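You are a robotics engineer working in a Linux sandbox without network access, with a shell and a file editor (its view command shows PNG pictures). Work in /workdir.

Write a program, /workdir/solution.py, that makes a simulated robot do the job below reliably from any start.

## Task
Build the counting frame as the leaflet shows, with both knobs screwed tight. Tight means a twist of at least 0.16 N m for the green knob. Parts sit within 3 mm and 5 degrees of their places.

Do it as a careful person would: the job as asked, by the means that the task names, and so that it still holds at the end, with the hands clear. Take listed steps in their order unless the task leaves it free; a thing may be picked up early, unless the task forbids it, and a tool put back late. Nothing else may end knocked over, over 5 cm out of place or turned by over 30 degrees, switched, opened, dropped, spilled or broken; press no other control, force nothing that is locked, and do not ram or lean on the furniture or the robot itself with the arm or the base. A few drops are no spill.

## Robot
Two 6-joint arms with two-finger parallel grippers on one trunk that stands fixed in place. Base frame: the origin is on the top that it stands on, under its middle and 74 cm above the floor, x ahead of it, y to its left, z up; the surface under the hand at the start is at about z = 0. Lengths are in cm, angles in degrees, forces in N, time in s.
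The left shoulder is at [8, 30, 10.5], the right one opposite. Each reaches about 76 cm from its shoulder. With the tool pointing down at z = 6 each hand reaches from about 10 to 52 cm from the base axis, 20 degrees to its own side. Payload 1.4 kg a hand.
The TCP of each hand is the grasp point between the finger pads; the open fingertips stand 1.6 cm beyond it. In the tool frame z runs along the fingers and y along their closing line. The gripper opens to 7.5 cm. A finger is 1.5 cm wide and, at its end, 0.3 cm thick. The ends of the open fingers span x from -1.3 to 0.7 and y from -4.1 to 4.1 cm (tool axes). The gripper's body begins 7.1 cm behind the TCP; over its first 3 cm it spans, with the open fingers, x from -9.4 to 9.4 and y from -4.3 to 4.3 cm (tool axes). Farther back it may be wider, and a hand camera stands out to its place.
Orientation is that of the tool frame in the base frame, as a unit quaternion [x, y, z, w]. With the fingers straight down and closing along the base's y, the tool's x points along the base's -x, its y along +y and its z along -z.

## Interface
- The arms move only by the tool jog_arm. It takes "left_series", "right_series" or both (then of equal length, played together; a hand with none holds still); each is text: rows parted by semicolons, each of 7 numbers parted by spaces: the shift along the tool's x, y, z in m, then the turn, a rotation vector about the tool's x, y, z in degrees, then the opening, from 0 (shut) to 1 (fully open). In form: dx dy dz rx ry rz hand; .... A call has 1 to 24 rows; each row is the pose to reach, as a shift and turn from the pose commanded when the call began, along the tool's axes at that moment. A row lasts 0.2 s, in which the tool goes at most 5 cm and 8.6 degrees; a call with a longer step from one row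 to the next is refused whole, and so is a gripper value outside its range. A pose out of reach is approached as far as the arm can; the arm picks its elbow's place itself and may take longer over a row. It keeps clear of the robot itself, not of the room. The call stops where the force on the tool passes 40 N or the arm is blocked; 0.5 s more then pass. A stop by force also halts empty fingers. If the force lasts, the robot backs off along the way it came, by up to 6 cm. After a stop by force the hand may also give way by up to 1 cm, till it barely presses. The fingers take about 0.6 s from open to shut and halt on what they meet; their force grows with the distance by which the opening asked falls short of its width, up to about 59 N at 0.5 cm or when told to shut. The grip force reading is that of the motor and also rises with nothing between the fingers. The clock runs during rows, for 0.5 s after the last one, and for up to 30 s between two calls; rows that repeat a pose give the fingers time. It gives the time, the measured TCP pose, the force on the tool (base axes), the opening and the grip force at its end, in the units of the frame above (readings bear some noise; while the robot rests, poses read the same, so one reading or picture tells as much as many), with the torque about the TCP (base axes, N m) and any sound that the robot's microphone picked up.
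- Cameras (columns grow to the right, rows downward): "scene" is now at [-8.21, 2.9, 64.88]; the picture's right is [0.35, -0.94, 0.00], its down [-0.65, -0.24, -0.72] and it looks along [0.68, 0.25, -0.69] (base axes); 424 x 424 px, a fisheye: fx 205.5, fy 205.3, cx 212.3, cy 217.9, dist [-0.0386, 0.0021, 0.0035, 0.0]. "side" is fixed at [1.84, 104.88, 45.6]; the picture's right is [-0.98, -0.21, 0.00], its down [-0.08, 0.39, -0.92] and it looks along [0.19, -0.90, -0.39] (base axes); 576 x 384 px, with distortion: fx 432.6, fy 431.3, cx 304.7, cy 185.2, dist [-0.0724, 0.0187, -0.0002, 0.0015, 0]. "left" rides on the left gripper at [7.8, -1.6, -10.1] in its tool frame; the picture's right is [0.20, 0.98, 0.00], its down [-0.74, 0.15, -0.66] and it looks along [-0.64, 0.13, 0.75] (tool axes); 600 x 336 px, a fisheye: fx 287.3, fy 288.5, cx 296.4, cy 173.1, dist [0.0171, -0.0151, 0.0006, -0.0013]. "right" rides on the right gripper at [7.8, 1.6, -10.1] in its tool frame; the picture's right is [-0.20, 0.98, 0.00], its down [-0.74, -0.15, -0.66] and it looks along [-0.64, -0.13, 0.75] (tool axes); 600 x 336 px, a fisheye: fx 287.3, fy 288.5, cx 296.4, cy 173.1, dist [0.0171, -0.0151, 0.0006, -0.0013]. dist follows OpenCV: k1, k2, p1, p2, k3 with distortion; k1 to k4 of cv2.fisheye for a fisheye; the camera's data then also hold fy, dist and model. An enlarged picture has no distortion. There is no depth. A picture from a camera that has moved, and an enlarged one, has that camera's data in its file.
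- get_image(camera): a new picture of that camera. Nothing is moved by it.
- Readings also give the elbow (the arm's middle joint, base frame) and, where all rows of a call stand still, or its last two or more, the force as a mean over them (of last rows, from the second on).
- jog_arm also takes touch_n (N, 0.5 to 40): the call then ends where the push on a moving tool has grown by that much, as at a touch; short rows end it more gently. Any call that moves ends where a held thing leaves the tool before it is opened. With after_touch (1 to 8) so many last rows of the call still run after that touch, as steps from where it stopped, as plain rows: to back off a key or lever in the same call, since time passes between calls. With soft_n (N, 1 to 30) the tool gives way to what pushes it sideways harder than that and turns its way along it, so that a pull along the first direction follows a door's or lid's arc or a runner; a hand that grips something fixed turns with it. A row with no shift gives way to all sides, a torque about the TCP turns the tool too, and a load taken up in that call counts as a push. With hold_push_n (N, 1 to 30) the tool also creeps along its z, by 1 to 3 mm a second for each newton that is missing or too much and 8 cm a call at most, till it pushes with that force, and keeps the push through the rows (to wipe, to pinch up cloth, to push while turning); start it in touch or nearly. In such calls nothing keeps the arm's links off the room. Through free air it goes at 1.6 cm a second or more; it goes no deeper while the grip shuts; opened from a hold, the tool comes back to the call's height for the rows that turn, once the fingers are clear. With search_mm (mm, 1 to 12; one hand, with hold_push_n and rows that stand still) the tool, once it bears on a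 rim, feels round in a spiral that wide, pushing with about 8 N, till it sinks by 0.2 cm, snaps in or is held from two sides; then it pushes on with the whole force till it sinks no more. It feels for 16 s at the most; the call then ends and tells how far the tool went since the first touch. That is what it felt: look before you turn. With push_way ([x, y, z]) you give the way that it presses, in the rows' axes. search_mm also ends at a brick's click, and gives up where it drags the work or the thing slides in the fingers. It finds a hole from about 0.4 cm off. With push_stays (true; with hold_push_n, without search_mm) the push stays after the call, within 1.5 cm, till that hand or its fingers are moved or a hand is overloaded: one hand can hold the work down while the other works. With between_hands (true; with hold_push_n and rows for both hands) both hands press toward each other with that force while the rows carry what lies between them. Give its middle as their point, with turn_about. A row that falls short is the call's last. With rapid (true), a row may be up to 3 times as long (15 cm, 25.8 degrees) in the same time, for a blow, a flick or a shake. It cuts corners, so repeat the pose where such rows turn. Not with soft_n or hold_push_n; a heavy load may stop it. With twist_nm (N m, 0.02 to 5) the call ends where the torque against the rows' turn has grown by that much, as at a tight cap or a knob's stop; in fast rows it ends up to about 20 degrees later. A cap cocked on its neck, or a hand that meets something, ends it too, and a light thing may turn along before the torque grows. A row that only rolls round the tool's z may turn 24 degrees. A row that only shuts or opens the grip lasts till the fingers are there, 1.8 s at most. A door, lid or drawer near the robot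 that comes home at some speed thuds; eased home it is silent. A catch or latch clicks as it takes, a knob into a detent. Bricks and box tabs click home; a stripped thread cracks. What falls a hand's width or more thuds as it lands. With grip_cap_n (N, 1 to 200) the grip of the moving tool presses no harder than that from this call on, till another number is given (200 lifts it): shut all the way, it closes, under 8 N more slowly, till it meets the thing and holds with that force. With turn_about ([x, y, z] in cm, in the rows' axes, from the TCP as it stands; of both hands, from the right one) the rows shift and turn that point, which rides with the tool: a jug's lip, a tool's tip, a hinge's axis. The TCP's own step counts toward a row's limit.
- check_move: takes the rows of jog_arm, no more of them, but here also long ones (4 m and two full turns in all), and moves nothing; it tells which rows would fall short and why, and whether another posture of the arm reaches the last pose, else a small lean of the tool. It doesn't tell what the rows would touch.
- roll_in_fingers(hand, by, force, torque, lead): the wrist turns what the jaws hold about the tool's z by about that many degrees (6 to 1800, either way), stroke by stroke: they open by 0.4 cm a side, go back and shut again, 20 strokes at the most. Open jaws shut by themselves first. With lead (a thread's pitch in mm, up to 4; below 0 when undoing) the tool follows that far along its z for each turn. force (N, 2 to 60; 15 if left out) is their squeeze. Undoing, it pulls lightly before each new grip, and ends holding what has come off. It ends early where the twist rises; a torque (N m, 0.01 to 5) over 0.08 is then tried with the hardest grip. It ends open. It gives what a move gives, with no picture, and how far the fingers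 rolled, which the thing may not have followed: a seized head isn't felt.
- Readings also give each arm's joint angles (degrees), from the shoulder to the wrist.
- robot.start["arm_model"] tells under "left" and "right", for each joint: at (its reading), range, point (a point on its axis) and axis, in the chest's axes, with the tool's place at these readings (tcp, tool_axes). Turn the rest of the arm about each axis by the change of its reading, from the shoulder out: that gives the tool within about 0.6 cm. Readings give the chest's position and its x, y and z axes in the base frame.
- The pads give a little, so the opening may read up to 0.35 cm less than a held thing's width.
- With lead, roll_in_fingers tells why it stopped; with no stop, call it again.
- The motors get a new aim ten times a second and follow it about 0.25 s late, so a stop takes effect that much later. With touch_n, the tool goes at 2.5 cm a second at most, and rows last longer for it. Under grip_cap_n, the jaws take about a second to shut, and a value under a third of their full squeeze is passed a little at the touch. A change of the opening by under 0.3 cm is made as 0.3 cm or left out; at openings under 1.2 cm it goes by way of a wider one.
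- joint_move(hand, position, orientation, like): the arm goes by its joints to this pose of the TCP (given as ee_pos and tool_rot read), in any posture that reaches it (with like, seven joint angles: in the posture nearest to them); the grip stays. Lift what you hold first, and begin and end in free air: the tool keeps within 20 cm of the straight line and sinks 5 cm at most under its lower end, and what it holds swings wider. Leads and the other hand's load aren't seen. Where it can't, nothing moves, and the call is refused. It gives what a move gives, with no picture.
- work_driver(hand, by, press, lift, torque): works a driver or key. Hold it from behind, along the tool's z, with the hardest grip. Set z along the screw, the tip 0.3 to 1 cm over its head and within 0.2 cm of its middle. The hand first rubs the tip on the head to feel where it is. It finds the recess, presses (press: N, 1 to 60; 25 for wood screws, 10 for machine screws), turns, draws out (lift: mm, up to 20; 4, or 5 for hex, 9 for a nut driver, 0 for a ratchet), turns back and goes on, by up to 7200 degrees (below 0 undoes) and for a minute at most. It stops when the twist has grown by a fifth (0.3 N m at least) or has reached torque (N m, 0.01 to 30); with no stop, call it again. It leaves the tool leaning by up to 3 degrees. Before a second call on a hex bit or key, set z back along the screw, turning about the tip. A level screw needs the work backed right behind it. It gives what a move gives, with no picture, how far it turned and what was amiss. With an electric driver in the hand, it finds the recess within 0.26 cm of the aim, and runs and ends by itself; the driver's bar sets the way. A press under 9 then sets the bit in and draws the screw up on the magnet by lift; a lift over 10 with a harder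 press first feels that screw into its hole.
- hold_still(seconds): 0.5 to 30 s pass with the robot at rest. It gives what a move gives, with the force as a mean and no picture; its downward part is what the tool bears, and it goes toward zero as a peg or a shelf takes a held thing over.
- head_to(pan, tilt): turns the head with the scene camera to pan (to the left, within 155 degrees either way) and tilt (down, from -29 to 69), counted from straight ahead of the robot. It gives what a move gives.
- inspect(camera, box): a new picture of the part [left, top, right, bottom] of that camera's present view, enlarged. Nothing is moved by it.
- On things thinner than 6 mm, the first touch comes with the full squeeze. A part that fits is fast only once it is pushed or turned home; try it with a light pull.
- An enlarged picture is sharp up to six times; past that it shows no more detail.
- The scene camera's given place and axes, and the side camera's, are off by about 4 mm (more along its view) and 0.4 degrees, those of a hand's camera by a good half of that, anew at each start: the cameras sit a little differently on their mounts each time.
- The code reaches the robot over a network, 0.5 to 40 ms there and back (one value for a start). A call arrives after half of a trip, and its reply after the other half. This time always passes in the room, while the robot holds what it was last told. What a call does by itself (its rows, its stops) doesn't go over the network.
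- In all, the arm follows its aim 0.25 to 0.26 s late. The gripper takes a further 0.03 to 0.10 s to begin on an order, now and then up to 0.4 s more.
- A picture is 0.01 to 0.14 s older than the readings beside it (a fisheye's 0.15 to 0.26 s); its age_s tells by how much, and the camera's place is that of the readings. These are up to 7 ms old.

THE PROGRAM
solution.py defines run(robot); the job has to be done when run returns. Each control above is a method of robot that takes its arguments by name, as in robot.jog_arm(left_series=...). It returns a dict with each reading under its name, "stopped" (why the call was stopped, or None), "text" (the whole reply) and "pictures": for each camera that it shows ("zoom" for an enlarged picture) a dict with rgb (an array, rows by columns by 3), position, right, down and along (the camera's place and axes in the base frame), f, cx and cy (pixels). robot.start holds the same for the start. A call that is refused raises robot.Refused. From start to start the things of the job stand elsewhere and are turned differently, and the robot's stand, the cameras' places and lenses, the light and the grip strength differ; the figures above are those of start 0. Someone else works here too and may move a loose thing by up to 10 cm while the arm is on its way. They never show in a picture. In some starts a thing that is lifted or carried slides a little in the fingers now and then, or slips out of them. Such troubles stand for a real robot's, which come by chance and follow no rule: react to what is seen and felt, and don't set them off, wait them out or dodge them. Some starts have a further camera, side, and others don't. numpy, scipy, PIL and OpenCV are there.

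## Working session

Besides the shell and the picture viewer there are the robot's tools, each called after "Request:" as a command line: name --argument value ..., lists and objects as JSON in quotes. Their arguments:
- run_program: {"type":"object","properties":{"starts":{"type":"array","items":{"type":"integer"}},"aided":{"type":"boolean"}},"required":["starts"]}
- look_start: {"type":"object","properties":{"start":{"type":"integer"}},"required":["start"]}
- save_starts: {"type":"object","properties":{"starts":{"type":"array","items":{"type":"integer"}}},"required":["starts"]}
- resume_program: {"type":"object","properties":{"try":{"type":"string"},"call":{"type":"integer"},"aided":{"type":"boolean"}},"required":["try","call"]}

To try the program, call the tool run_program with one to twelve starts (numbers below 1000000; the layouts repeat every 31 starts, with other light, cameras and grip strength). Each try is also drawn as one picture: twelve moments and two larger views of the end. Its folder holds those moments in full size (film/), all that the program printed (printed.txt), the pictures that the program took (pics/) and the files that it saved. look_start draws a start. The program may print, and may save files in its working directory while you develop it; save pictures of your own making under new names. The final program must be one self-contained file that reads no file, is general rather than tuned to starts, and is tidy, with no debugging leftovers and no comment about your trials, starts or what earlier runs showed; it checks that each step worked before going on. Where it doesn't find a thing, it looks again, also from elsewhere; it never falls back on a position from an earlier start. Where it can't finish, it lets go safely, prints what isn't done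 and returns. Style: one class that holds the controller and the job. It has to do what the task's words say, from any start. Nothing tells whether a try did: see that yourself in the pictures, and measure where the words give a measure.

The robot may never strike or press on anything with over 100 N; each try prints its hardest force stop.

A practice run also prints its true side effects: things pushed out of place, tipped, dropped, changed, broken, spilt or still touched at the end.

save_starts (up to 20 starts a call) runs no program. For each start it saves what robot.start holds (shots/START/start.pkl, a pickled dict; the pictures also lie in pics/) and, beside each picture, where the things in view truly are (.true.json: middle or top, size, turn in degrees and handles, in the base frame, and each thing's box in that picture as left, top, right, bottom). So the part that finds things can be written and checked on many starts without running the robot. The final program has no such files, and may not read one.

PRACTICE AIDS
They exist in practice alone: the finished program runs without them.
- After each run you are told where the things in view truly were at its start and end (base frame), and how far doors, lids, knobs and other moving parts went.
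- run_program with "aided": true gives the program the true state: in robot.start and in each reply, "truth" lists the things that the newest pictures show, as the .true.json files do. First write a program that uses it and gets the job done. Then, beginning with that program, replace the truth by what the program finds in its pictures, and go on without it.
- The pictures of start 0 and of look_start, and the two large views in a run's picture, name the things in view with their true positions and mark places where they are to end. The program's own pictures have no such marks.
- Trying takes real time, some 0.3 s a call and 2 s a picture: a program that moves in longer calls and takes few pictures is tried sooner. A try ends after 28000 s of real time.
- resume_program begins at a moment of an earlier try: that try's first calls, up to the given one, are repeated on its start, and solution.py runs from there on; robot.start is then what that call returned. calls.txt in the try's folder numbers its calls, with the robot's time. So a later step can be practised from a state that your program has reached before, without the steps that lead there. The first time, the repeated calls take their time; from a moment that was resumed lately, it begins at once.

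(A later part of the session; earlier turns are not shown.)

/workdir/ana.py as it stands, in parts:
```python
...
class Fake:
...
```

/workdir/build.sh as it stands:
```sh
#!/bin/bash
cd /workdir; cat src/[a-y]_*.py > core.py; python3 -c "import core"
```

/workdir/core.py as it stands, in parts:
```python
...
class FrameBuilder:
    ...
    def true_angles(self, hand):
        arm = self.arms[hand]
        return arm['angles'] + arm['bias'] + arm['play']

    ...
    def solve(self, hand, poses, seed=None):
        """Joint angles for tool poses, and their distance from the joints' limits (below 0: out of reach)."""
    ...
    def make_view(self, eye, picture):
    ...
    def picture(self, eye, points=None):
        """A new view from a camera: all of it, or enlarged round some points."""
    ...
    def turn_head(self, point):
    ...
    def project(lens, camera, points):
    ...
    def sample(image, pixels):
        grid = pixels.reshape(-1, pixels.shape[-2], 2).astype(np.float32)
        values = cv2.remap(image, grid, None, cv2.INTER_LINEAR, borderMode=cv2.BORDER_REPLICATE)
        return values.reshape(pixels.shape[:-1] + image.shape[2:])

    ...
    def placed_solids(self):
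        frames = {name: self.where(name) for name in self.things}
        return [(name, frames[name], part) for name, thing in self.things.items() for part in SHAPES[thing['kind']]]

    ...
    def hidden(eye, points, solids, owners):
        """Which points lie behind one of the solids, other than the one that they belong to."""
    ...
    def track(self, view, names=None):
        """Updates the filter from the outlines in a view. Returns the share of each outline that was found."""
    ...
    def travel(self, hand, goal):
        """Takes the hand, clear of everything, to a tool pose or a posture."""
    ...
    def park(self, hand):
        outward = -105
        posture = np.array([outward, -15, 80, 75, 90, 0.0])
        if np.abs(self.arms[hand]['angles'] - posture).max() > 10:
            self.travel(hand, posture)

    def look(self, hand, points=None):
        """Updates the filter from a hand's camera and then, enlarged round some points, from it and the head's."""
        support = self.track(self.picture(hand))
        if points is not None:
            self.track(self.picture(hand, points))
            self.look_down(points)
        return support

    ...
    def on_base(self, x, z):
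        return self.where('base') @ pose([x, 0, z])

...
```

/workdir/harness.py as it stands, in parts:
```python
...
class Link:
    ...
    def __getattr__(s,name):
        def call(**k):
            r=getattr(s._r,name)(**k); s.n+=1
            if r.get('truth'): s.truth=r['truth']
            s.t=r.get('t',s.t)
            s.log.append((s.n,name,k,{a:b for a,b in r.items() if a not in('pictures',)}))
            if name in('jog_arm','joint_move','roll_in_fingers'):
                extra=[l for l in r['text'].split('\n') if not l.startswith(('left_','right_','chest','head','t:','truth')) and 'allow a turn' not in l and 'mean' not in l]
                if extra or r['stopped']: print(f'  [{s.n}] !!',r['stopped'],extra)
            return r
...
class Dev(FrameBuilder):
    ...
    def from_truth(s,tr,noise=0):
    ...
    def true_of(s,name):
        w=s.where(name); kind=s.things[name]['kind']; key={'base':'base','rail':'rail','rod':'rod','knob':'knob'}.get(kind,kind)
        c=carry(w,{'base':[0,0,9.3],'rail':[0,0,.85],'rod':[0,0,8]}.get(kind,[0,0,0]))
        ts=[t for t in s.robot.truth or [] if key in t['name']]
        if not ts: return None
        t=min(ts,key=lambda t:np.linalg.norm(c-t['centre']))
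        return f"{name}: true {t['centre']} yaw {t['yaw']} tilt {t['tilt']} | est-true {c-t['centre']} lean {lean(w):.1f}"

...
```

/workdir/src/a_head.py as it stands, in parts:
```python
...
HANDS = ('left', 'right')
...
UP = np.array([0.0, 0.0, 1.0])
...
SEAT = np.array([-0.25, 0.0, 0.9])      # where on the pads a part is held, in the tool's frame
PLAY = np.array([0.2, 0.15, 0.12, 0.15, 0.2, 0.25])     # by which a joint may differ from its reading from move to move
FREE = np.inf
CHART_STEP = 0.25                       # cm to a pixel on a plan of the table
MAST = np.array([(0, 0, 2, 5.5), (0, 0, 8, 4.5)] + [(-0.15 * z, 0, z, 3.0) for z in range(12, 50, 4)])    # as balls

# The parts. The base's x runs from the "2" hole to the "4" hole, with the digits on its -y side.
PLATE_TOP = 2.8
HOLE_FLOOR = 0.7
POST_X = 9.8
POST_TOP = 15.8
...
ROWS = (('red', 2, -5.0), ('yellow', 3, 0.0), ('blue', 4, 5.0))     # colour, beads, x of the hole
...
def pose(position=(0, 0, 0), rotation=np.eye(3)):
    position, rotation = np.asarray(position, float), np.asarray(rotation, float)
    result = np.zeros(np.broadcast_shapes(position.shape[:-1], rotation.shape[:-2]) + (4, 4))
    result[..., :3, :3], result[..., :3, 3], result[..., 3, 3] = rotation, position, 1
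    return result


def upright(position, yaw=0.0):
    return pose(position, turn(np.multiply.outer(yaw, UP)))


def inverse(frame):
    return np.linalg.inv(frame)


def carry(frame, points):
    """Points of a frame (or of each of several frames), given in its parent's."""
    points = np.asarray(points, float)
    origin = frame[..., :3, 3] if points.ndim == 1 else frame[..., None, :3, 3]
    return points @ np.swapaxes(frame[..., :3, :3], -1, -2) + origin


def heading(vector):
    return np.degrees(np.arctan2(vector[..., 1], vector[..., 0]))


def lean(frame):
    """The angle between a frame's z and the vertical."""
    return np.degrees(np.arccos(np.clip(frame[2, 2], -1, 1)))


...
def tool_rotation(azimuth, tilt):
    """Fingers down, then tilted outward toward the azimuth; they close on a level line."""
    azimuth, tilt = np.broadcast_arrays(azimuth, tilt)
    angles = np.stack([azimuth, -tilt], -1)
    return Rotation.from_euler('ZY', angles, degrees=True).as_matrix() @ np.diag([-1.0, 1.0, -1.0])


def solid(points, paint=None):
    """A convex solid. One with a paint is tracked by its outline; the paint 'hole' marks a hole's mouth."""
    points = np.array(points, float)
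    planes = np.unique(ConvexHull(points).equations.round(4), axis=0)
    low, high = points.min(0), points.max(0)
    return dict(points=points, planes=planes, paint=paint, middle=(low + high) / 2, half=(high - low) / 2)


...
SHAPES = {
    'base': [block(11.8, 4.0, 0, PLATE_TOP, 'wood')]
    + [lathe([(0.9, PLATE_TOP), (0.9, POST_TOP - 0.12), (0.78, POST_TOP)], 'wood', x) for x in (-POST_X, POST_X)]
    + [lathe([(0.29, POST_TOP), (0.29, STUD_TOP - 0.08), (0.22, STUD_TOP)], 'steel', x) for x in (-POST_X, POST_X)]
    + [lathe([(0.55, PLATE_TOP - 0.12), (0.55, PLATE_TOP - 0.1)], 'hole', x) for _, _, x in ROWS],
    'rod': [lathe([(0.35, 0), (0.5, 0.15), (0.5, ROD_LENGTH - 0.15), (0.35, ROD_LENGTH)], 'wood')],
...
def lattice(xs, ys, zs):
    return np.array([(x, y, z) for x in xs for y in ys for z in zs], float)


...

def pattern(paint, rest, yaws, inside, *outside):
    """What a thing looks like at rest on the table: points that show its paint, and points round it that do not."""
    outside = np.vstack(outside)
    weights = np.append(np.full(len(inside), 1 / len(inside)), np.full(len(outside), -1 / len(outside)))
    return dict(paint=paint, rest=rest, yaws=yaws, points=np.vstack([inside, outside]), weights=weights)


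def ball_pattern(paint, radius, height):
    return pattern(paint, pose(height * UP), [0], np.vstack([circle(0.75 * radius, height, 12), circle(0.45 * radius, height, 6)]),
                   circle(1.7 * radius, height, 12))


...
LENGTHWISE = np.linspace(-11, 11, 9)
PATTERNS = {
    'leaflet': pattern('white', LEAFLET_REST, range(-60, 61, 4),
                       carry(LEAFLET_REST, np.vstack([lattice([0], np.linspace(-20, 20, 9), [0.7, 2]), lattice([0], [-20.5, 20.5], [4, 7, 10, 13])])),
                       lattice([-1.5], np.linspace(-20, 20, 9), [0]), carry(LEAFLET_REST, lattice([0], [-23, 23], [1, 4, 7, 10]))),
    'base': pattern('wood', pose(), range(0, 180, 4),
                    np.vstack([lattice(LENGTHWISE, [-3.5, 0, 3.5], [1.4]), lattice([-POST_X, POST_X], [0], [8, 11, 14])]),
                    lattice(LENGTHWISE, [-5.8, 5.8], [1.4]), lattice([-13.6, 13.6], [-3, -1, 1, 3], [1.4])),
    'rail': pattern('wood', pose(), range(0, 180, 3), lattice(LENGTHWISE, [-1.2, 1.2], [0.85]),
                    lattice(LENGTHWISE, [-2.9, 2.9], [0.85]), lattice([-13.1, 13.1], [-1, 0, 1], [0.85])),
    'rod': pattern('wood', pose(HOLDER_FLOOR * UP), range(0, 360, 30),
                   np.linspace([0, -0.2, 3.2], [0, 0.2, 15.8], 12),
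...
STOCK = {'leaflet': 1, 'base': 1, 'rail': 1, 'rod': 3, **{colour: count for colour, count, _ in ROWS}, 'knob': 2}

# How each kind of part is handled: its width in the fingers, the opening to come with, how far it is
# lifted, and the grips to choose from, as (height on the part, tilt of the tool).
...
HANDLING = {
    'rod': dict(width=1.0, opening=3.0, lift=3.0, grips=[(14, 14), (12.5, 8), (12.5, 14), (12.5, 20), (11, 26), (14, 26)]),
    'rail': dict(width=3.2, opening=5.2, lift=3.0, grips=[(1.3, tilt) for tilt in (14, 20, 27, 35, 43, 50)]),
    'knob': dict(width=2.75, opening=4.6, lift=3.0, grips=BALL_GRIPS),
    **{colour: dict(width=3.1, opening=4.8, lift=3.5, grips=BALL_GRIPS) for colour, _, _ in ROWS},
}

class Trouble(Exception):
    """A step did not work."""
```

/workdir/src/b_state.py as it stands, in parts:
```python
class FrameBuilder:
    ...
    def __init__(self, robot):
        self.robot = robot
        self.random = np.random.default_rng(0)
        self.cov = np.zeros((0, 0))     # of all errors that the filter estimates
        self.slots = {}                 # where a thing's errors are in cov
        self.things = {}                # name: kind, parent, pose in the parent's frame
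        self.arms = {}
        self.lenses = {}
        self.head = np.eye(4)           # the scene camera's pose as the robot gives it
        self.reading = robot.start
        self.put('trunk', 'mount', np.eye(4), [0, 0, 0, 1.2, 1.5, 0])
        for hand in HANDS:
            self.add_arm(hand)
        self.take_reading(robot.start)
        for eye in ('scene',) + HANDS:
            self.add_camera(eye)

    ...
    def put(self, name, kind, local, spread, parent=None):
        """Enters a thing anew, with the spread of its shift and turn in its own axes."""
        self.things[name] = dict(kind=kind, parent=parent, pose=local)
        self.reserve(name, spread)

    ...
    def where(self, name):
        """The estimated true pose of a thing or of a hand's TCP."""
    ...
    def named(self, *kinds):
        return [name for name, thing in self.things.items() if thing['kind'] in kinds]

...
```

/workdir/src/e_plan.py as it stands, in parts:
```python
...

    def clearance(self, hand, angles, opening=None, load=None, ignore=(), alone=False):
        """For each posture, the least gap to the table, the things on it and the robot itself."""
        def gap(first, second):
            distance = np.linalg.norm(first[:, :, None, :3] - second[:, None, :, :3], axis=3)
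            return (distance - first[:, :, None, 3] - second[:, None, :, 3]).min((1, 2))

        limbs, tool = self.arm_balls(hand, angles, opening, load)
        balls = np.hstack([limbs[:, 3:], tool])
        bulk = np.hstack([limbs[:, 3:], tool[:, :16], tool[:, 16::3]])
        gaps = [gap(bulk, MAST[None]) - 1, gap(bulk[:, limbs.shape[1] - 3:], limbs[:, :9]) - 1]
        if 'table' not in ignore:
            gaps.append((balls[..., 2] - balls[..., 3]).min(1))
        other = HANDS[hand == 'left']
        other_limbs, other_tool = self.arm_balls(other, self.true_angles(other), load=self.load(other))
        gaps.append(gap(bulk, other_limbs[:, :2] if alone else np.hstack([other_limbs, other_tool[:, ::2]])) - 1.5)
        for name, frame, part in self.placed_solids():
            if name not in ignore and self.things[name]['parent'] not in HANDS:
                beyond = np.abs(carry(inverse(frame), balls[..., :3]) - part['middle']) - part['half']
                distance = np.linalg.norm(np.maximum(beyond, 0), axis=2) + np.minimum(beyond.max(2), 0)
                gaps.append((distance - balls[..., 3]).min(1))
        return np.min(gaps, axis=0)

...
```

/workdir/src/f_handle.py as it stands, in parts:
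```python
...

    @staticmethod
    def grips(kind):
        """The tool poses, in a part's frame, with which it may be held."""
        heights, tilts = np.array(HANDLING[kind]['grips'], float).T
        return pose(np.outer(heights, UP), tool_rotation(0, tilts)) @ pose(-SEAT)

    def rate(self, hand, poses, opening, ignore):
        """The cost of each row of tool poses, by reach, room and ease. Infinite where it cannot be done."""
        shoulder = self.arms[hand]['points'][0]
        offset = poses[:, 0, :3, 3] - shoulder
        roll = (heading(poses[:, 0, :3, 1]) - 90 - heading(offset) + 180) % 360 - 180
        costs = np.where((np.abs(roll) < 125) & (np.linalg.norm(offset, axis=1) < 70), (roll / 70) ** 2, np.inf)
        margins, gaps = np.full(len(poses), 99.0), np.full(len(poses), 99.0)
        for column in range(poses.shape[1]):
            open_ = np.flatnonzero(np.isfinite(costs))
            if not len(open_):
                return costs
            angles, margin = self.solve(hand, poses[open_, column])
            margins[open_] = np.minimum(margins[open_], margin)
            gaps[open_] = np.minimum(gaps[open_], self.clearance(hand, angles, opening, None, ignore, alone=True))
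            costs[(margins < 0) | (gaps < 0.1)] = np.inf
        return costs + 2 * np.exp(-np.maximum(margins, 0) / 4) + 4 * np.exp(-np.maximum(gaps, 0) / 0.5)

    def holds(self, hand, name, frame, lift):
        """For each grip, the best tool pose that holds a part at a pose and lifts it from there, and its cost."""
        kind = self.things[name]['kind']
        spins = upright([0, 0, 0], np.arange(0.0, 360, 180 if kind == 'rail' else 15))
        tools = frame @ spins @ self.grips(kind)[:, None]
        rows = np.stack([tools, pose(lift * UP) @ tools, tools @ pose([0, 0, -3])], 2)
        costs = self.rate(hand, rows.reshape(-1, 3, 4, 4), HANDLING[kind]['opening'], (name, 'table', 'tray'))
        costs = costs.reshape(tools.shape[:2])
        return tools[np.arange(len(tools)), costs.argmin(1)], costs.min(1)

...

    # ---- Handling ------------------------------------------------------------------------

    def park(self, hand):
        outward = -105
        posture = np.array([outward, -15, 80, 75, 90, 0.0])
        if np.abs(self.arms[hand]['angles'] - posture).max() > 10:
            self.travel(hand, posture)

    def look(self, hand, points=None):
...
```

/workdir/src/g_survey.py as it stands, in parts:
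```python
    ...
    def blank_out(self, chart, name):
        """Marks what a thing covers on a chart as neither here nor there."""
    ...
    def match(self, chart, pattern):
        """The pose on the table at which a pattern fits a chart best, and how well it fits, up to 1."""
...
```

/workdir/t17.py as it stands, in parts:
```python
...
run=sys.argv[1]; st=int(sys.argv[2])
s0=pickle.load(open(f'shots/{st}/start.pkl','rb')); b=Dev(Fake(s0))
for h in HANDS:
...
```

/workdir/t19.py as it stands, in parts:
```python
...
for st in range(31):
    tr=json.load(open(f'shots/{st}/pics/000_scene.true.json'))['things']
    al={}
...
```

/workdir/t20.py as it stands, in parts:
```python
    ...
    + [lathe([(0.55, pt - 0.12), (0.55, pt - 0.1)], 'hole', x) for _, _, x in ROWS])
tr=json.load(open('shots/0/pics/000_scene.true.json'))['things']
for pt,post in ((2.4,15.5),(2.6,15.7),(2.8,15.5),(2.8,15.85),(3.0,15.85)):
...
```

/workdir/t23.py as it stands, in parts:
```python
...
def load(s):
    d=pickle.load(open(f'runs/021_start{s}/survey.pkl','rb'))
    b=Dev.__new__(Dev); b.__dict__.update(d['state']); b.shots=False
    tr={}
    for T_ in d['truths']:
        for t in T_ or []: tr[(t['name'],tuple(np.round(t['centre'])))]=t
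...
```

```bash
cd /workdir; cat >> src/g_survey.py <<'E'

    def wanting(self):
        """The kinds of which some have not been found."""
        return [kind for kind, count in STOCK.items() if len(self.named(kind)) < count or kind in self.adrift]

    def find_things(self, views):
        """Enters in the filter those of the wanting things that some views from one place show."""
        chart = self.chart(views)
        for name, thing in self.things.items():
            if thing['kind'] in STOCK and not {name, thing['parent']} & self.adrift:
                self.blank_out(chart, name)
        found = []
        for kind in self.wanting():
            while kind in self.wanting():
                fit, frame = self.match(chart, PATTERNS[kind])
                if fit < PATTERNS[kind]['least']:
                    break
                name = kind if STOCK[kind] == 1 else next(
                    name for name in (f'{kind} {i + 1}' for i in range(STOCK[kind])) if name not in self.things)
                if name in self.things and frame[:3, 0] @ self.where(name)[:3, 0] < 0:
                    frame = frame @ upright([0, 0, 0], 180)
                self.put(name, kind, frame, PATTERNS[kind]['spread'])
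                self.adrift.discard(name)
                found.append(name)
                for covering in [name] + self.fitted(name):
                    self.blank_out(chart, covering)
        for view in views:
            self.track(view)
        return found

    def fitted(self, parent='base'):
        return [name for name, thing in self.things.items() if thing['parent'] == parent]

    def loose(self, *kinds):
        return [name for name in self.named(*kinds) if self.things[name]['parent'] is None]

    def survey(self):
        """With the arms out of the way, finds anew all that stands on the table."""
        for hand in HANDS:
            self.park(hand)
        known = {name: self.things.pop(name) for name in self.loose(*HANDLING)}
        self.adrift = {'base'} & set(self.things)
        self.turn_head([35, 5, 0])
        tiles = [lattice([x - 15, x + 15], [y - 21, y + 21], [0]) for x in (17, 43) for y in (-35, 5, 45)]
        self.find_things([self.picture('scene')] + [self.picture('scene', tile) for tile in tiles])
        self.place_stands()
        for hand, swing in ((hand, swing) for swing in (0, -40, 35) for hand in HANDS[::-1]):
            if set(self.wanting()) <= {'leaflet'}:
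                break
            self.travel(hand, np.array([swing, 0, 62, 84, 90, 0.0]))
            self.look(hand)
            self.find_things([self.picture(hand)])
            self.place_stands()
            self.park(hand)
        if 'base' in self.wanting():
            raise Trouble('the base was not found')
        if not self.fitted():
            self.read_digits()

    def place_stands(self):
        """Puts the rods' holder and the beads' tray under their parts, unless they stand there already."""
        for stand, kinds in (('holder', ['rod']), ('tray', [colour for colour, _, _ in ROWS])):
            points = np.array([self.where(name)[:3, 3] for name in self.loose(*kinds)])
            if len(points) == sum(STOCK[kind] for kind in kinds):
                middle, sides, yaw = cv2.minAreaRect(points[:, :2].astype(np.float32))
                self.things[stand] = dict(kind=stand, parent=None, pose=upright([*middle, 0], yaw + 90 * (sides[0] < sides[1])))

    def read_digits(self):
        """Turns the base's frame so that the digits are on its -y side."""
        view = self.picture('scene', carry(self.where('base'), lattice([-12, 12], [-4, 4], [0, PLATE_TOP])))
        self.track(view)
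        camera, solids, inks = self.where('scene eye'), self.placed_solids(), []
        for side in (-1, 1):
            patches = [lattice(x + np.linspace(-0.6, 0.6, 9), side * np.linspace(2.1, 3.3, 9), [PLATE_TOP + 0.1]) for _, _, x in ROWS]
            points = carry(self.where('base'), np.vstack(patches))
            points = points[~self.hidden(camera[:3, 3], points + 0.2 * UP, solids, -1)]
            levels = self.sample(view['level'], self.project(view, camera, points)[None])
            inks.append(np.percentile(levels, 75) - np.percentile(levels, 8))
        if inks[1] > inks[0]:
            half_turn = upright([0, 0, 0], 180)
            self.things['base']['pose'] = self.things['base']['pose'] @ half_turn
            signs = np.ones(len(self.cov))
            signs[self.slots['base']] = [-1, -1, 1, -1, -1, 1]
            self.cov = self.cov * np.outer(signs, signs)
        return inks

E
python3 - <<'E'
p='/workdir/src/a_head.py'; s=open(p).read()
s=s.replace('''def pattern(paint, rest, yaws, inside, *outside):
    """What a thing looks like at rest on the table: points that show its paint, and points round it that do not."""
''','''def pattern(paint, rest, yaws, least, spread, inside, *outside):
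    """What a thing looks like at rest on the table: points that show its paint, and points round it that do not.

    A find counts from the least fit on, and has the given spread.
    """
''')
s=s.replace("return dict(paint=paint, rest=rest, yaws=yaws, points","return dict(paint=paint, rest=rest, yaws=yaws, least=least, spread=spread,\n                points")
s=s.replace("return pattern(paint, pose(height * UP), [0], np.vstack(","return pattern(paint, pose(height * UP), [0], 0.5, [1, 1, 0, 0, 0, 0],\n                   np.vstack(")
s=s.replace("range(-60, 61, 4),","range(-60, 61, 4), 0.6, [0] * 6,")
s=s.replace("range(0, 180, 4),","range(0, 180, 4), 0.5, [1, 1, 0, 0, 0, 3],")
s=s.replace("range(0, 180, 3), lattice(","range(0, 180, 3), 0.7, [1, 1, 0, 0, 0, 3], lattice(")
s=s.replace("range(0, 360, 30),","range(0, 360, 30), 0.6, [1, 1, 0, 2, 2, 0],")
open(p,'w').write(s)
p='/workdir/src/b_state.py'; s=open(p).read()
s=s.replace("        self.arms = {}\n","        self.adrift = set()             # things in the filter that are being looked for anew\n        self.arms = {}\n")
open(p,'w').write(s)
p='/workdir/src/g_survey.py'; s=open(p).read()
s=s.replace("""        known = {name: self.things.pop(name) for name in self.loose(*HANDLING)}
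""","""        for name in self.loose(*HANDLING):
            del self.things[name]
""")
open(p,'w').write(s)
E
grep -n "name\[0\] in HANDS" src/b_state.py; ./build.sh
cat > t25.py <<'E'
from t23 import *
for s in (3,9,13,16,17):
    b,vs,tr=load(s); b.robot=type('R',(),dict(truth=tr,n=0)); b.adrift=set()
    t=time.time(); b.find_things(vs[:7]); b.place_stands(); b.picture=lambda *a: vs[7]; print(s,b.read_digits(),b.wanting(),time.time()-t)
    print('  ',b.true_of('base'),heading(b.where('base')[:3,0]).round(1),[(n,b.where(n)[:2,3],heading(b.where(n)[:3,0]).round()) for n in('holder','tray')])
    print('  ',[b.true_of(n).split('est-true')[1] for n in b.loose('rod','rail','knob','red')])
E
python3 t25.py
```

```text
108:            elif name[0] in HANDS:
3 [np.float32(0.093961716), np.float32(0.74714375)] [] 3.7157669067382812
   base: true [29.0, -3.1, 9.3] yaw -96.0 tilt 0 | est-true [-0.74 -0.11 -0.  ] lean 0.0 -96.3 [('holder', array([ 32.96, -28.03]), np.float64(73.0)), ('tray', array([31.92, 29.89]), np.float64(73.0))]
   [' [-0.38 -0.31 -0.05] lean 0.0', ' [-0.5  -0.18 -0.01] lean 1.9', ' [-0.26 -0.57 -0.  ] lean 1.6', ' [-0.57 -0.21  0.  ] lean 2.3', ' [-0.4  -0.08  0.  ] lean 0.0', ' [-0.53 -0.02  0.  ] lean 0.0', ' [-0.88 -0.01  0.  ] lean 0.0', ' [-0.98 -0.23  0.  ] lean 0.0']
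9 [np.float32(0.64439154), np.float32(0.100590706)] [] 3.013760566711426
   base: true [21.9, -2.6, 9.3] yaw 138.0 tilt 0 | est-true [ 0.19  0.38 -0.  ] lean 0.0 138.0 [('holder', array([ 36.13, -31.79]), np.float64(88.0)), ('tray', array([27.76, 27.36]), np.float64(71.0))]
   [' [ 0.51  0.48 -0.05] lean 0.0', ' [ 0.24  0.64 -0.01] lean 2.1', ' [ 0.78  0.31 -0.04] lean 2.3', ' [ 0.63  0.39 -0.04] lean 0.6', ' [0.3  0.66 0.  ] lean 0.0', ' [0.22 0.55 0.  ] lean 0.0', ' [0.3  0.42 0.  ] lean 0.0', ' [0.32 0.38 0.  ] lean 0.0']
13 [np.float32(0.10036135), np.float32(0.6515708)] ['knob'] 2.934292793273926
   base: true [15.1, -8.0, 9.3] yaw -146.0 tilt 0 | est-true [-0.13 -0.02 -0.  ] lean 0.0 -145.9 [('holder', array([ 32.1 , -40.83]), np.float64(88.0)), ('tray', array([27.97, 13.64]), np.float64(177.0))]
   [' [-0.16 -0.03 -0.05] lean 0.0', ' [-0.02 -0.15 -0.01] lean 0.3', ' [ 0.16 -0.16 -0.06] lean 1.0', ' [ 0.1  -0.22 -0.05] lean 0.9', ' [-0.04  0.08  0.  ] lean 0.0', ' [-0.1   0.09  0.  ] lean 0.0', ' [-0.26  0.08  0.  ] lean 0.0']
16 [np.float32(0.10241556), np.float32(0.71477413)] [] 3.1415507793426514
   base: true [28.1, -16.9, 9.3] yaw -3.0 tilt 0 | est-true [-0.23 -0.84 -0.  ] lean 0.0 -3.1 [('holder', array([ 31.32, -44.13]), np.float64(110.0)), ('tray', array([22.  ,  5.71]), np.float64(8.0))]
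   [' [-0.15 -1.29 -0.05] lean 0.0', ' [-0.33 -1.09 -0.04] lean 0.2', ' [ 2.5  -0.07 -0.  ] lean 0.1', ' [-0.37 -0.87  0.01] lean 0.8', ' [ 0.07 -0.5   0.  ] lean 0.0', ' [-0.12 -0.55  0.  ] lean 0.0', ' [-0.42 -0.76  0.  ] lean 0.0', ' [-0.45 -1.12  0.  ] lean 0.0']
17 [np.float32(0.06443405), np.float32(0.64609957)] [] 3.0945193767547607
   base: true [10.0, -13.4, 9.3] yaw 180.0 tilt 0 | est-true [-0.36 -0.56 -0.  ] lean 0.0 179.9 [('holder', array([ 37.44, -27.35]), np.float64(66.0)), ('tray', array([34.93, 34.91]), np.float64(67.0))]
   [' [-0.12 -0.44 -0.05] lean 0.0', ' [-0.15 -0.53 -0.01] lean 0.7', ' [-0.03 -0.58 -0.01] lean 1.7', ' [ 0.11 -0.59 -0.02] lean 1.9', ' [-0.19 -0.45  0.  ] lean 0.0', ' [-0.22 -0.4   0.  ] lean 0.0', ' [-0.42 -0.48  0.  ] lean 0.0', ' [-0.32 -0.51  0.  ] lean 0.0']
```

```bash
cd /workdir; python3 - <<'E'
p='/workdir/src/a_head.py'; s=open(p).read()
s=s.replace("range(0, 360, 30), 0.6,","range(0, 360, 30), 0.75,")
i=s.index("# How each kind of part is handled"); j=s.index("class Trouble")
s=s[:i]+'''def grips(*holds):
    """Tool poses in a part's frame, each from the x and z of the spot held and the tool's tilt."""
    xs, zs, tilts = np.array(holds, float).T
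    return pose(np.column_stack([xs, 0 * xs, zs]), tool_rotation(0, tilts)) @ pose(-SEAT)


# How each kind of part is handled: its width in the fingers, the opening to come with, and the grips to choose from.
TILTS = (14, 20, 27, 35, 43)
HANDLING = {
    'rod': dict(width=0.9, opening=3.0, grips=grips((0, 14, 14), (0, 12.5, 8), (0, 12.5, 14), (0, 12.5, 20), (0, 11, 26),
                                                     (0, 14, 26), (0, 12.5, 35))),
    'rail': dict(width=3.1, opening=5.2, grips=grips(*[(x, 1.3, tilt) for x in (0, -5, 5) for tilt in TILTS])),
    'knob': dict(width=2.65, opening=4.6, grips=grips(*[(0, 0.2, tilt) for tilt in (0, 8) + TILTS])),
    **{colour: dict(width=3.05, opening=4.8, grips=grips(*[(0, 0, tilt) for tilt in (0, 8) + TILTS])) for colour, _, _ in ROWS},
}


'''+s[j:]
s=s.replace("FREE = np.inf\n","FREE = np.inf\nPARKED = np.array([-140.0, 15, 62, 80, 90, 0])          # swung back, out of the head's view of the table\nLIFT = 3.2                              # by which a part is lifted clear of where it stood\n")
open(p,'w').write(s)

p='/workdir/src/f_handle.py'; s=open(p).read()
i=s.index("    @staticmethod\n    def grips"); j=s.index("    def rate(")
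s=s[:i]+s[j:]
i=s.index("    def holds("); j=s.index("    # ---- Handling ---")
s=s[:i]+'''    def holds(self, hand, name, frame, grips=None):
        """For each grip, the best tool pose that holds a part at a pose and lifts it from there, and its cost."""
        kind = self.things[name]['kind']
        grips = HANDLING[kind]['grips'] if grips is None else grips
        spins = upright([0, 0, 0], np.arange(0.0, 360, 180 if kind == 'rail' else 15))
        tools = frame @ spins @ grips[:, None]
        rows = np.stack([tools, pose(LIFT * UP) @ tools, tools @ pose([0, 0, -3])], 2)
        costs = self.rate(hand, rows.reshape(-1, 3, 4, 4), HANDLING[kind]['opening'], (name, 'table', 'tray'))
        costs = costs.reshape(tools.shape[:2])
        return tools[np.arange(len(tools)), costs.argmin(1)], costs.min(1)

    def options(self, name, frame):
        """The tool poses and the costs of holding a part at a pose, by hand and grip."""
        tools, costs = zip(*(self.holds(hand, name, frame) for hand in HANDS))
        return np.array(tools), np.array(costs)

    def cheapest(self, name, costs):
        """The index of the hand and the grip that cost least, with a liking for upright and central grips."""
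        grips = HANDLING[self.things[name]['kind']]['grips']
        tilts = np.degrees(np.arccos(-grips[:, 2, 2]))
        costs = costs + ((tilts - 14) / 25) ** 2 + 0.2 * np.abs(carry(grips, SEAT)[:, 0])
        index = np.unravel_index(costs.argmin(), costs.shape)
        return index, costs[index]

    def free_spots(self, name):
        """Poses on the bare table for a part, those handiest for both arms first."""
        kind = self.things[name]['kind']
        places = lattice(np.arange(12, 46, 3), np.arange(-39, 40, 3), [0 if kind == 'rail' else -SHAPES[kind][0]['points'][:, 2].min()])
        yaws = np.arange(0.0, 180, 20) if kind == 'rail' else np.zeros(1)
        spots = upright(np.repeat(places, len(yaws), 0), np.tile(yaws, len(places)))
        footprint = carry(spots, lattice(LENGTHWISE if kind == 'rail' else [0], [0], [0]))
        radii = np.array([np.linalg.norm(spots[:, :2, 3] - self.arms[hand]['points'][0, :2], axis=1) for hand in HANDS])
        gaps = [np.linalg.norm(footprint[..., :2] - post, axis=2) - 11 for post in ([0, 0], [6, 30], [6, -30])]
        gaps += [self.distance(frame, part, footprint) for other, frame, part in self.placed_solids()
                 if other != name and self.things[other]['parent'] not in HANDS]
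        gaps = np.min(gaps, axis=(0, 2))
        order = np.argsort(np.hypot(*(radii - 30)) - 2 * np.minimum(gaps, 7) + 4 * self.random.random(len(spots)))
        return spots[order[gaps[order] > 3.2]]

'''+s[j:]
s=s.replace('''        outward = -105
        posture = np.array([outward, -15, 80, 75, 90, 0.0])
        if np.abs(self.arms[hand]['angles'] - posture).max() > 10:
            self.travel(hand, posture)
''','''        if np.abs(self.true_angles(hand) - PARKED).max() > 10:
            self.travel(hand, PARKED)
''')
open(p,'w').write(s)

p='/workdir/src/e_plan.py'; s=open(p).read()
s=s.replace('''                beyond = np.abs(carry(inverse(frame), balls[..., :3]) - part['middle']) - part['half']
                distance = np.linalg.norm(np.maximum(beyond, 0), axis=2) + np.minimum(beyond.max(2), 0)
                gaps.append((distance - balls[..., 3]).min(1))
''','''                gaps.append((self.distance(frame, part, balls[..., :3]) - balls[..., 3]).min(1))
''')
s=s.replace('''    def clearance(self''','''    @staticmethod
    def distance(frame, part, points):
        """How far points lie outside the box round a solid."""
        beyond = np.abs(carry(inverse(frame), points) - part['middle']) - part['half']
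        return np.linalg.norm(np.maximum(beyond, 0), axis=-1) + np.minimum(beyond.max(-1), 0)

    def clearance(self''')
open(p,'w').write(s)
E
./build.sh
cat > layouts.py <<'E'
from harness import *
from ana import Fake
def layout(st):
    s0=pickle.load(open(f'shots/{st}/start.pkl','rb')); b=Dev(Fake(s0)); b.shots=False
    al={}
    for f in os.listdir(f'shots/{st}/pics'):
        if f.endswith('.true.json'):
            for t in json.load(open(f'shots/{st}/pics/'+f))['things']: al[(t['name'],tuple(t['centre']))]=t
    b.from_truth(list(al.values())); b.place_stands()
    fit,F=b.match(b.chart([b.make_view('scene',s0['pictures']['scene'])]),PATTERNS['leaflet'])
    b.put('leaflet','leaflet',F,[0]*6)
    b.start_angles={h:b.arms[h]['angles'].copy() for h in HANDS}
    for h in HANDS: b.arms[h]['angles']=PARKED.copy()
    return b,fit
E
cat > t26.py <<'E'
from layouts import *
def arc(b,hand,name,c,G):
    bearing=heading(c-b.arms[hand]['points'][0]); az=np.arange(-108,109,6.)
    tools=upright(c,bearing+az)@G
    ok=np.isfinite(b.rate(hand,np.stack([tools,pose(1.6*UP)@tools],1),4.6,(name,)))
    best=max((''.join('x' if o else ' ' for o in ok)).split() or [''],key=len); return 6*max(len(best)-1,0)
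for st in range(31):
    if st==24: continue
    t=time.time(); b,fit=layout(st); out=[]
    def do(name,goal,local):
        T_,C=b.options(name,b.where(name)); P,D=b.options(name,goal); (h,g),c=b.cheapest(name,C+D)
        G=HANDLING[b.things[name]['kind']]['grips'][g]
        out.append(f"{'LR'[h]}{180-lean(G):.0f}:{c:.1f}" if np.isfinite(c) else f"[{name} take {C.min(1).round(1)} put {D.min(1).round(1)}]")
        b.put(name,b.things[name]['kind'],local,[0]*6,'base')
    for (_,_,x),n in zip(ROWS,b.named('rod')): do(n,b.on_base(x,HOLE_FLOOR),pose([x,0,HOLE_FLOOR]))
    out.append('|')
    for col,cnt,x in ROWS:
        for i,n in enumerate(b.named(col)): do(n,b.on_base(x,16.2),pose([x,0,4.1+2.6*i]))
    out.append('|')
    if 'rail' in b.things: do('rail',b.on_base(0,POST_TOP+.6),pose([0,0,POST_TOP]))
    out.append('|')
    for n in b.named('knob'): out.append(str(b.options(n,b.where(n))[1][:,4:].min(1).round(1))+str(b.options(n,b.where(n))[1].min().round(1)))
    for x in(-POST_X,POST_X): out.append(str([[arc(b,h,'knob 1',b.on_base(x,18.7)[:3,3],G) for G in HANDLING['knob']['grips'][4:]] for h in HANDS]))
    print(st,f'{fit:.1f}',b.where('leaflet')[:2,3].round(),' '.join(out),round(time.time()-t),flush=True)
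E
timeout 550 python3 t26.py
```

```text
0 0.9 [46. 22.] L26:0.5 L26:0.4 R20:0.2 | L20:0.7 L27:0.9 L20:0.5 L20:0.5 L20:0.5 L20:0.4 L20:0.5 L20:0.5 L20:0.4 | L27:1.7 | [2.3 0. ]0.0 [0. 0.]0.0 [[84, 108, 120], [96, 108, 108]] [[108, 120, 120], [84, 108, 120]] 4
1 1.0 [47. 31.] L20:2.9 R35:1.3 L26:0.9 | [red 1 take [0.1 inf] put [inf inf]] [red 2 take [0.3 inf] put [inf inf]] L27:2.1 L27:2.1 L27:0.9 L27:0.9 L27:1.1 L27:0.8 | R43:1.6 | [inf  0.]0.0 [0. 0.]0.0 [[0, 24, 12], [0, 0, 0]] [[84, 96, 96], [60, 96, 108]] 3
2 0.8 [50. 12.] R26:0.8 R26:0.8 R26:0.7 | L20:0.7 L20:1.3 L20:0.7 L20:0.5 L20:0.5 L20:1.2 L27:0.6 L27:0.7 L27:0.4 | L27:1.3 | [1.6 0.5]0.3 [inf 0.1]0.0 [[108, 120, 120], [60, 96, 108]] [[60, 96, 108], [108, 120, 132]] 3
3 1.0 [50. -0.] R26:0.6 R26:0.5 R14:0.5 | L20:0.7 L20:0.9 L27:0.8 L27:0.7 L27:0.5 L27:0.7 L27:0.5 L27:0.7 L27:0.5 | R27:1.4 | [0.1 0.6]0.0 [inf  0.]0.0 [[108, 120, 132], [72, 108, 120]] [[0, 84, 108], [108, 120, 120]] 3
4 1.0 [52. 26.] L26:1.3 L26:0.8 L26:0.6 | L35:2.4 L35:2.0 L27:0.9 L27:0.9 L27:0.8 L27:0.5 L27:0.5 L20:0.6 L27:0.5 | L35:3.5 | [0. 0.]0.0 [0. 0.]0.0 [[24, 36, 36], [0, 0, 0]] [[108, 120, 120], [0, 72, 108]] 4
5 1.0 [53. -6.] R26:0.5 R26:0.8 R26:0.9 | L20:0.6 L20:0.6 L27:0.9 L27:0.9 L27:0.5 L27:0.6 L27:0.5 L27:0.7 L27:0.5 | L27:0.9 | [inf  0.]0.0 [inf 0.5]0.3 [[96, 102, 102], [102, 108, 108]] [[0, 60, 96], [60, 72, 72]] 5
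6 0.9 [49. 14.] L26:0.8 L26:0.7 R35:1.2 | L27:1.6 L27:1.7 L20:0.7 L27:0.7 L27:0.7 L20:0.5 L20:0.5 L20:0.6 L20:0.4 | L35:3.9 | [0.  0.2]0.0 [0.1 0. ]0.0 [[72, 72, 72], [60, 96, 120]] [[108, 120, 120], [0, 0, 48]] 4
7 1.0 [50. -4.] R26:0.5 R26:0.4 R14:0.6 | L20:0.7 L20:0.8 L27:0.7 L27:0.8 L27:0.5 L27:0.7 L27:0.6 L27:0.8 L27:0.5 | L27:0.9 | [0.2 inf]0.2 [0. 0.]0.0 [[108, 120, 132], [84, 108, 120]] [[0, 84, 108], [108, 120, 120]] 3
8 1.0 [52.  5.] R26:0.6 R26:0.5 R20:0.3 | L20:0.9 R35:1.0 L20:0.7 L20:0.5 L20:0.4 L20:0.7 L20:0.6 L20:0.6 L20:0.4 | R27:0.5 | [ 0. inf]0.0 [0.8 0.1]0.0 [[84, 108, 120], [108, 108, 108]] [[108, 120, 120], [84, 108, 120]] 5
9 1.0 [52. -4.] R26:0.6 R26:0.5 R26:0.4 | L27:1.0 R27:0.9 L20:0.7 L20:0.6 L20:0.5 L20:0.9 L20:0.5 L20:0.6 L20:0.3 | L27:0.7 | [0.  0.3]0.0 [inf 0.6]0.2 [[60, 96, 108], [108, 120, 120]] [[108, 120, 120], [96, 102, 102]] 4
10 0.9 [53. -8.] R26:0.6 R26:0.5 R20:0.2 | L27:0.8 R27:0.6 L20:1.0 L20:0.7 L20:0.5 L20:0.7 L20:0.6 L20:0.8 L20:0.6 | R27:0.6 | [inf inf]inf [0.3 1.6]0.3 [[60, 96, 120], [84, 84, 84]] [[108, 120, 132], [108, 120, 132]] 3
11 1.0 [49.  0.] R26:0.6 R26:0.5 R20:0.3 | L20:0.8 R27:0.6 L20:0.8 L20:0.5 L20:0.4 L20:0.8 L20:0.4 L20:0.6 L20:0.4 | R27:1.1 | [0. 0.]0.0 [0.3 0.3]0.1 [[108, 120, 120], [0, 72, 96]] [[96, 120, 120], [108, 120, 120]] 3
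12 1.0 [47. 13.] R26:0.8 R26:0.5 R26:0.6 | L27:1.0 L27:1.8 L27:0.7 L27:0.6 L20:0.5 L20:0.6 L20:0.5 L20:0.5 L20:0.3 | L27:1.2 | [0. 0.]0.0 [0.5 0.3]0.3 [[12, 36, 36], [0, 60, 96]] [[108, 120, 132], [84, 108, 120]] 4
13 0.8 [ 52. -16.] R26:0.5 R26:0.5 R20:0.7 | R20:0.5 R20:0.5 R27:0.5 R20:0.7 R27:0.6 R20:0.7 L27:0.6 L27:0.7 L27:0.6 | R27:1.3 | [inf inf]inf [inf  0.]0.0 [[108, 120, 132], [108, 120, 132]] [[48, 60, 66], [60, 72, 72]] 4
14 1.0 [52. 10.] L35:0.8 R35:1.8 R35:1.1 | L20:0.6 L20:1.1 L20:0.9 L27:0.7 L27:0.6 L27:1.7 L27:1.6 L27:1.7 L27:1.4 | L27:2.9 | [0.1 0.2]0.1 [0.2 0. ]0.0 [[108, 120, 120], [0, 0, 48]] [[24, 36, 36], [0, 72, 108]] 4
15 1.0 [51.  2.] R26:0.6 R26:0.5 R26:0.6 | L27:1.0 R43:1.8 L20:0.9 L27:0.7 L20:0.6 L20:1.2 L27:1.0 L27:1.0 L27:0.8 | R35:3.0 | [0.2 0.6]0.1 [0. 0.]0.0 [[72, 108, 120], [108, 120, 132]] [[84, 90, 96], [108, 108, 120]] 3
16 0.9 [ 52. -15.] R26:1.0 R26:0.6 R20:0.3 | R20:0.8 R20:0.7 R20:0.5 R20:0.5 R20:0.5 R20:0.3 R20:0.3 R20:0.4 R20:0.3 | R27:2.4 | [inf 0.3]0.3 [1.9 inf]1.9 [[0, 84, 108], [84, 84, 84]] [[0, 0, 12], [108, 120, 132]] 5
17 0.9 [48. -4.] R26:0.8 R26:0.7 R26:0.6 | L27:1.2 L27:1.0 L27:0.7 L27:0.8 L27:0.5 L27:1.0 L27:0.9 L27:1.2 L27:0.8 | [rail take [0.1 0.4] put [inf inf]] | [0. 0.]0.0 [1.1 inf]0.6 [[60, 96, 108], [96, 108, 108]] [[24, 42, 48], [72, 84, 84]] 5
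18 1.0 [48. 17.] L26:0.5 R26:0.8 R26:0.5 | L20:0.9 L20:1.0 L20:0.6 L20:0.5 L20:0.5 L20:0.5 L20:0.6 L20:0.6 L20:0.5 | R35:2.2 | [0.1 0. ]0.0 [0.2 0.1]0.0 [[108, 114, 108], [96, 102, 108]] [[108, 120, 132], [72, 108, 120]] 4
19 1.0 [51.  5.] R26:0.5 R26:0.4 R26:0.7 | L20:0.6 R27:0.6 L27:1.0 L27:0.7 L27:0.6 L27:0.7 L27:0.5 L27:0.7 L27:0.5 | L27:1.1 | [0.  0.1]0.0 [0.  0.2]0.0 [[108, 120, 132], [84, 108, 120]] [[0, 72, 96], [108, 120, 120]] 5
20 0.8 [49. -9.] R26:0.5 R26:0.5 R20:0.7 | L20:0.8 R27:0.9 L27:1.0 R20:0.8 L27:0.5 L27:1.5 R27:0.6 L27:1.0 L27:0.7 | R27:1.1 | [3.3 0.1]0.0 [0.6 0.9]0.3 [[108, 120, 132], [108, 120, 132]] [[0, 36, 84], [96, 96, 96]] 5
21 1.0 [52. 11.] R26:0.8 R26:0.7 R26:0.4 | L20:0.5 L20:0.6 L20:0.5 L20:0.5 L20:0.4 L20:0.5 L20:0.4 L20:0.6 L20:0.4 | L27:1.7 | [0.6 0.3]0.3 [0.1 0.1]0.1 [[108, 120, 132], [72, 108, 120]] [[84, 96, 96], [72, 96, 120]] 3
22 0.8 [54.  4.] L35:0.9 R35:1.3 R26:0.8 | L20:0.5 L20:0.5 L20:0.6 L20:0.4 L20:0.3 L20:0.4 L20:0.4 L20:0.6 L20:0.4 | L27:0.8 | [0.1 0. ]0.0 [0.3 0. ]0.0 [[108, 120, 120], [0, 0, 60]] [[96, 96, 96], [48, 96, 108]] 3
23 0.8 [51. 14.] L26:0.4 R26:0.5 R26:0.5 | L20:0.6 L20:0.8 L20:0.8 L20:0.5 L20:0.4 L20:1.1 L20:0.7 L20:0.8 L20:0.6 | L27:1.8 | [0.1 0.1]0.0 [inf  0.]0.0 [[108, 120, 132], [72, 108, 120]] [[96, 96, 96], [72, 84, 78]] 4
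25 1.0 [51. -3.] R26:1.0 R26:0.9 R20:0.5 | L27:0.6 L27:0.7 L20:0.7 L20:0.6 L20:0.4 L20:0.4 L20:0.3 L20:0.6 L20:0.3 | L27:0.5 | [0.  0.4]0.0 [0.  0.1]0.0 [[36, 96, 108], [108, 120, 120]] [[108, 120, 120], [96, 120, 120]] 5
26 1.0 [52. 15.] L26:0.7 R26:0.8 R26:0.6 | L20:0.5 L20:0.7 L20:0.5 L20:0.4 L20:0.4 L20:0.7 L27:0.6 L20:0.6 L27:0.4 | L27:0.8 | [inf  0.]0.0 [0.1 1.5]0.1 [[108, 120, 132], [84, 108, 120]] [[60, 72, 72], [0, 72, 96]] 4
27 0.9 [ 52. -17.] R26:0.8 R26:0.7 R20:0.5 | L27:1.1 L27:0.9 R27:0.6 R20:0.6 L27:0.6 R20:0.4 R20:0.4 L27:0.8 R20:0.4 | R27:3.4 | [inf 1.2]0.3 [inf 0.2]0.1 [[60, 66, 72], [84, 96, 90]] [[72, 108, 120], [108, 120, 120]] 4
28 0.9 [53. 25.] L26:0.8 L26:0.7 R26:0.5 | L27:1.4 L27:1.3 L27:0.9 L27:1.0 L27:0.9 L27:0.6 L27:0.6 L27:0.7 L27:0.6 | [rail take [ 0. inf] put [inf inf]] | [0.1 0. ]0.0 [ 0. inf]0.0 [[72, 84, 72], [42, 54, 60]] [[108, 108, 108], [0, 84, 108]] 3
29 1.0 [52. 17.] R26:0.8 R26:0.7 R20:0.2 | L27:1.3 L27:1.2 L20:0.6 L20:0.6 L20:0.4 L20:0.4 L20:0.4 L20:0.6 L20:0.4 | R35:0.8 | [inf  0.]0.0 [0.  0.8]0.0 [[96, 96, 96], [0, 60, 96]] [[108, 114, 114], [108, 114, 114]] 3
30 0.9 [53.  2.] R26:0.8 R26:0.8 R20:0.3 | L27:0.8 L27:0.9 L27:0.8 L27:0.7 L27:0.5 L20:0.7 L20:0.5 L20:0.9 L20:0.5 | R27:1.1 | [0.1 0.4]0.1 [0.2 0.1]0.0 [[0, 84, 108], [108, 120, 120]] [[108, 120, 132], [72, 108, 120]] 3
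```

```bash
cd /workdir; cat > t27.py <<'E'
from layouts import *
for st in (10,13,3,7,16):
    b,fit=layout(st)
    for n in b.named('knob'):
        c=b.where(n)[:3,3]; r=[np.hypot(c[0]-6,c[1]-y) for y in(30,-30)]
        if min(r)>20: continue
        h=HANDS[int(np.argmin(r))]; bearing=heading(c-b.arms[h]['points'][0]); print(st,n,c,np.round(r,1),round(bearing))
        if st not in(10,13): continue
        for tilt in(-30,-20,-10,0,10,20,30):
            rolls=np.arange(-120,121,30.)
            T_=pose(c+[0,0,.2],tool_rotation(bearing+rolls,tilt))@pose(-SEAT)
            q,m=b.solve(h,T_); g=b.clearance(h,q,4.6,None,(n,'table','tray'),alone=True)
            print('  ',tilt,' '.join(f'{a:5.0f}/{d:4.1f}' for a,d in zip(m,g)),q[1].round(),q[4].round())
E
python3 t27.py
```

```text
10 knob 1 [ 14.1 -28.9   1.2] [59.5  8.2] 8
   -30    13/-4.7    20/-2.1    19/ 0.7    18/-0.3    17/-2.1    18/-2.8    19/-1.8    20/-3.0    13/-4.7 [-49.  -9. 150.  64.  74.  30.] [  8.   6. 137.  67.  90.   0.]
   -20    13/-4.8    19/-3.2    21/-0.7    20/-0.9    20/-3.5    20/-4.0    21/-1.6    19/-3.2    13/-4.8 [-43. -21. 152.  65.  77.  38.] [  8.  -6. 142.  64.  90.   0.]
   -10    13/-5.3    17/-4.0    21/-2.0    22/-1.1    22/-4.7    22/-4.5    21/-2.5    17/-4.0    13/-5.3 [-33. -33. 154.  66.  82.  48.] [  8. -19. 146.  62.  90.   0.]
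   0    11/-5.7    16/-4.4    18/-3.4    20/-1.6    20/-4.8    20/-3.8    18/-3.5    16/-4.4    11/-5.7 [-19. -42. 155.  68.  90.  63.] [  8. -32. 151.  61.  90.   0.]
   10     0/-5.2    14/-4.4    16/-4.6    16/-3.2    16/-4.3    16/-3.2    16/-4.6    14/-4.4     0/-5.2 [  1. -46. 155.  70. 100.  83.] [  8. -47. 155.  62.  90.   0.]
   20   -19/-5.3     9/-4.1    15/-5.4    13/-4.6    13/-4.3    13/-4.6    15/-5.4     9/-4.1   -19/-4.2 [ 22. -43. 154.  74. 109. 105.] [  8. -63. 158.  64.  90.   0.]
   30   -32/-4.7   -12/-4.1     9/-5.6    12/-5.2     4/-5.5    12/-5.2     9/-5.6   -12/-4.1   -32/-4.2 [ 40. -33. 153.  78. 115. 126.] [  8. -80. 161.  69.  90.   0.]
10 knob 2 [ 19.9 -24.7   1.2] [56.4 14.9] 21
   -30    17/ 0.4    26/ 1.3    20/-1.3    15/ 2.9    14/ 2.4    15/ 1.9    20/ 0.1    26/-3.8    17/-0.7 [-19.  -0. 142.  59.  67.  46.] [ 21.  19. 121.  71.  90.   0.]
   -20    17/ 0.3    27/ 2.2    24/ 0.9    21/ 3.2    20/ 1.4    21/ 1.3    24/ 0.1    27/-2.6    17/-3.2 [-13. -10. 144.  57.  73.  55.] [ 21.   8. 127.  65.  90.   0.]
   -10    19/ 0.3    25/ 2.2    27/ 1.8    26/ 2.5    26/-0.3    26/-0.1    27/ 0.3    25/-0.5    19/-0.9 [ -5. -17. 146.  56.  81.  64.] [ 21.  -2. 134.  59.  90.   0.]
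   0    10/ 0.2    25/ 0.5    28/ 0.9    30/ 1.2    31/-2.7    30/-1.9    28/ 0.7    25/ 0.9    10/ 0.2 [  5. -23. 146.  57.  90.  74.] [ 21. -14. 140.  53.  90.   0.]
   10    -3/ 0.5    24/-0.9    24/ 0.6    24/ 0.4    24/-4.9    24/-3.0    24/ 1.4    24/ 2.1    -3/ 0.4 [ 17. -25. 147.  58. 100.  86.] [ 21. -26. 147.  49.  90.   0.]
   20   -14/ 1.1    15/-0.6    21/ 1.1    19/ 0.3    17/-5.8    19/-3.1    21/ 1.3    15/ 2.2   -14/ 0.7 [ 29. -23. 146.  61. 110.  99.] [ 21. -39. 154.  45.  90.   0.]
   30   -24/ 1.9     2/-0.4    19/ 0.7    13/ 0.1    11/-5.5    13/-2.1    19/ 0.7     2/ 2.2   -24/ 1.4 [ 40. -18. 144.  64. 118. 112.] [ 21. -53. 160.  44.  90.   0.]
13 knob 1 [ 13.5 -37.5   1.2] [67.9 10.6] -45
   -30    14/-2.9    22/-0.3    20/ 2.7    17/ 1.2    16/-0.6    17/-1.1    20/-1.2    22/-0.6    14/-2.9 [-94.  -6. 147.  62.  71.  37.] [-45.  10. 131.  68.  90.  -0.]
   -20    14/-3.0    21/-1.1    22/ 1.4    21/ 0.7    21/-1.8    21/-2.1    22/ 0.1    21/-1.2    14/-3.0 [-88. -17. 150.  62.  76.  45.] [-45.  -1. 137.  64.  90.  -0.]
   -10    15/-3.5    20/-1.7    24/ 0.2    24/-0.3    24/-3.4    24/-3.1    24/-0.4    20/-1.7    15/-3.5 [-79. -28. 151.  62.  82.  56.] [-45. -12. 142.  60.  90.  -0.]
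   0    17/-3.5    19/-2.0    21/-1.1    23/-0.9    24/-4.7    23/-3.7    21/-1.3    19/-2.0    17/-3.5 [-66. -35. 152.  63.  90.  69.] [-45. -25. 147.  57.  90.  -0.]
   10    -1/-3.4    19/-2.1    19/-2.2    19/-1.0    18/-5.0    19/-3.6    19/-2.2    19/-2.1    -1/-2.9 [-51. -38. 152.  65. 100.  84.] [-45. -39. 153.  56.  90.  -0.]
   20   -17/-3.0    12/-1.9    17/-3.0    15/-2.5    14/-4.8    15/-3.1    17/-3.0    12/-1.9   -17/-2.8 [-34. -35. 151.  68. 110. 102.] [-45. -54. 157.  56.  90.   0.]
   30   -29/-2.3    -5/-1.9    16/-3.4    12/-3.7    10/-4.9    12/-3.7    16/-3.4    -5/-1.8   -29/-2.5 [-19. -28. 150.  72. 117. 119.] [-45. -70. 161.  59.  90.   0.]
3 knob 1 [ 10.9 -14.1   1.2] [44.4 16.6] 73
7 knob 1 [ 16.7 -25.8   1.2] [56.8 11.5] 21
16 knob 2 [ 15.8 -25.4   1.2] [56.3 10.8] 25
```

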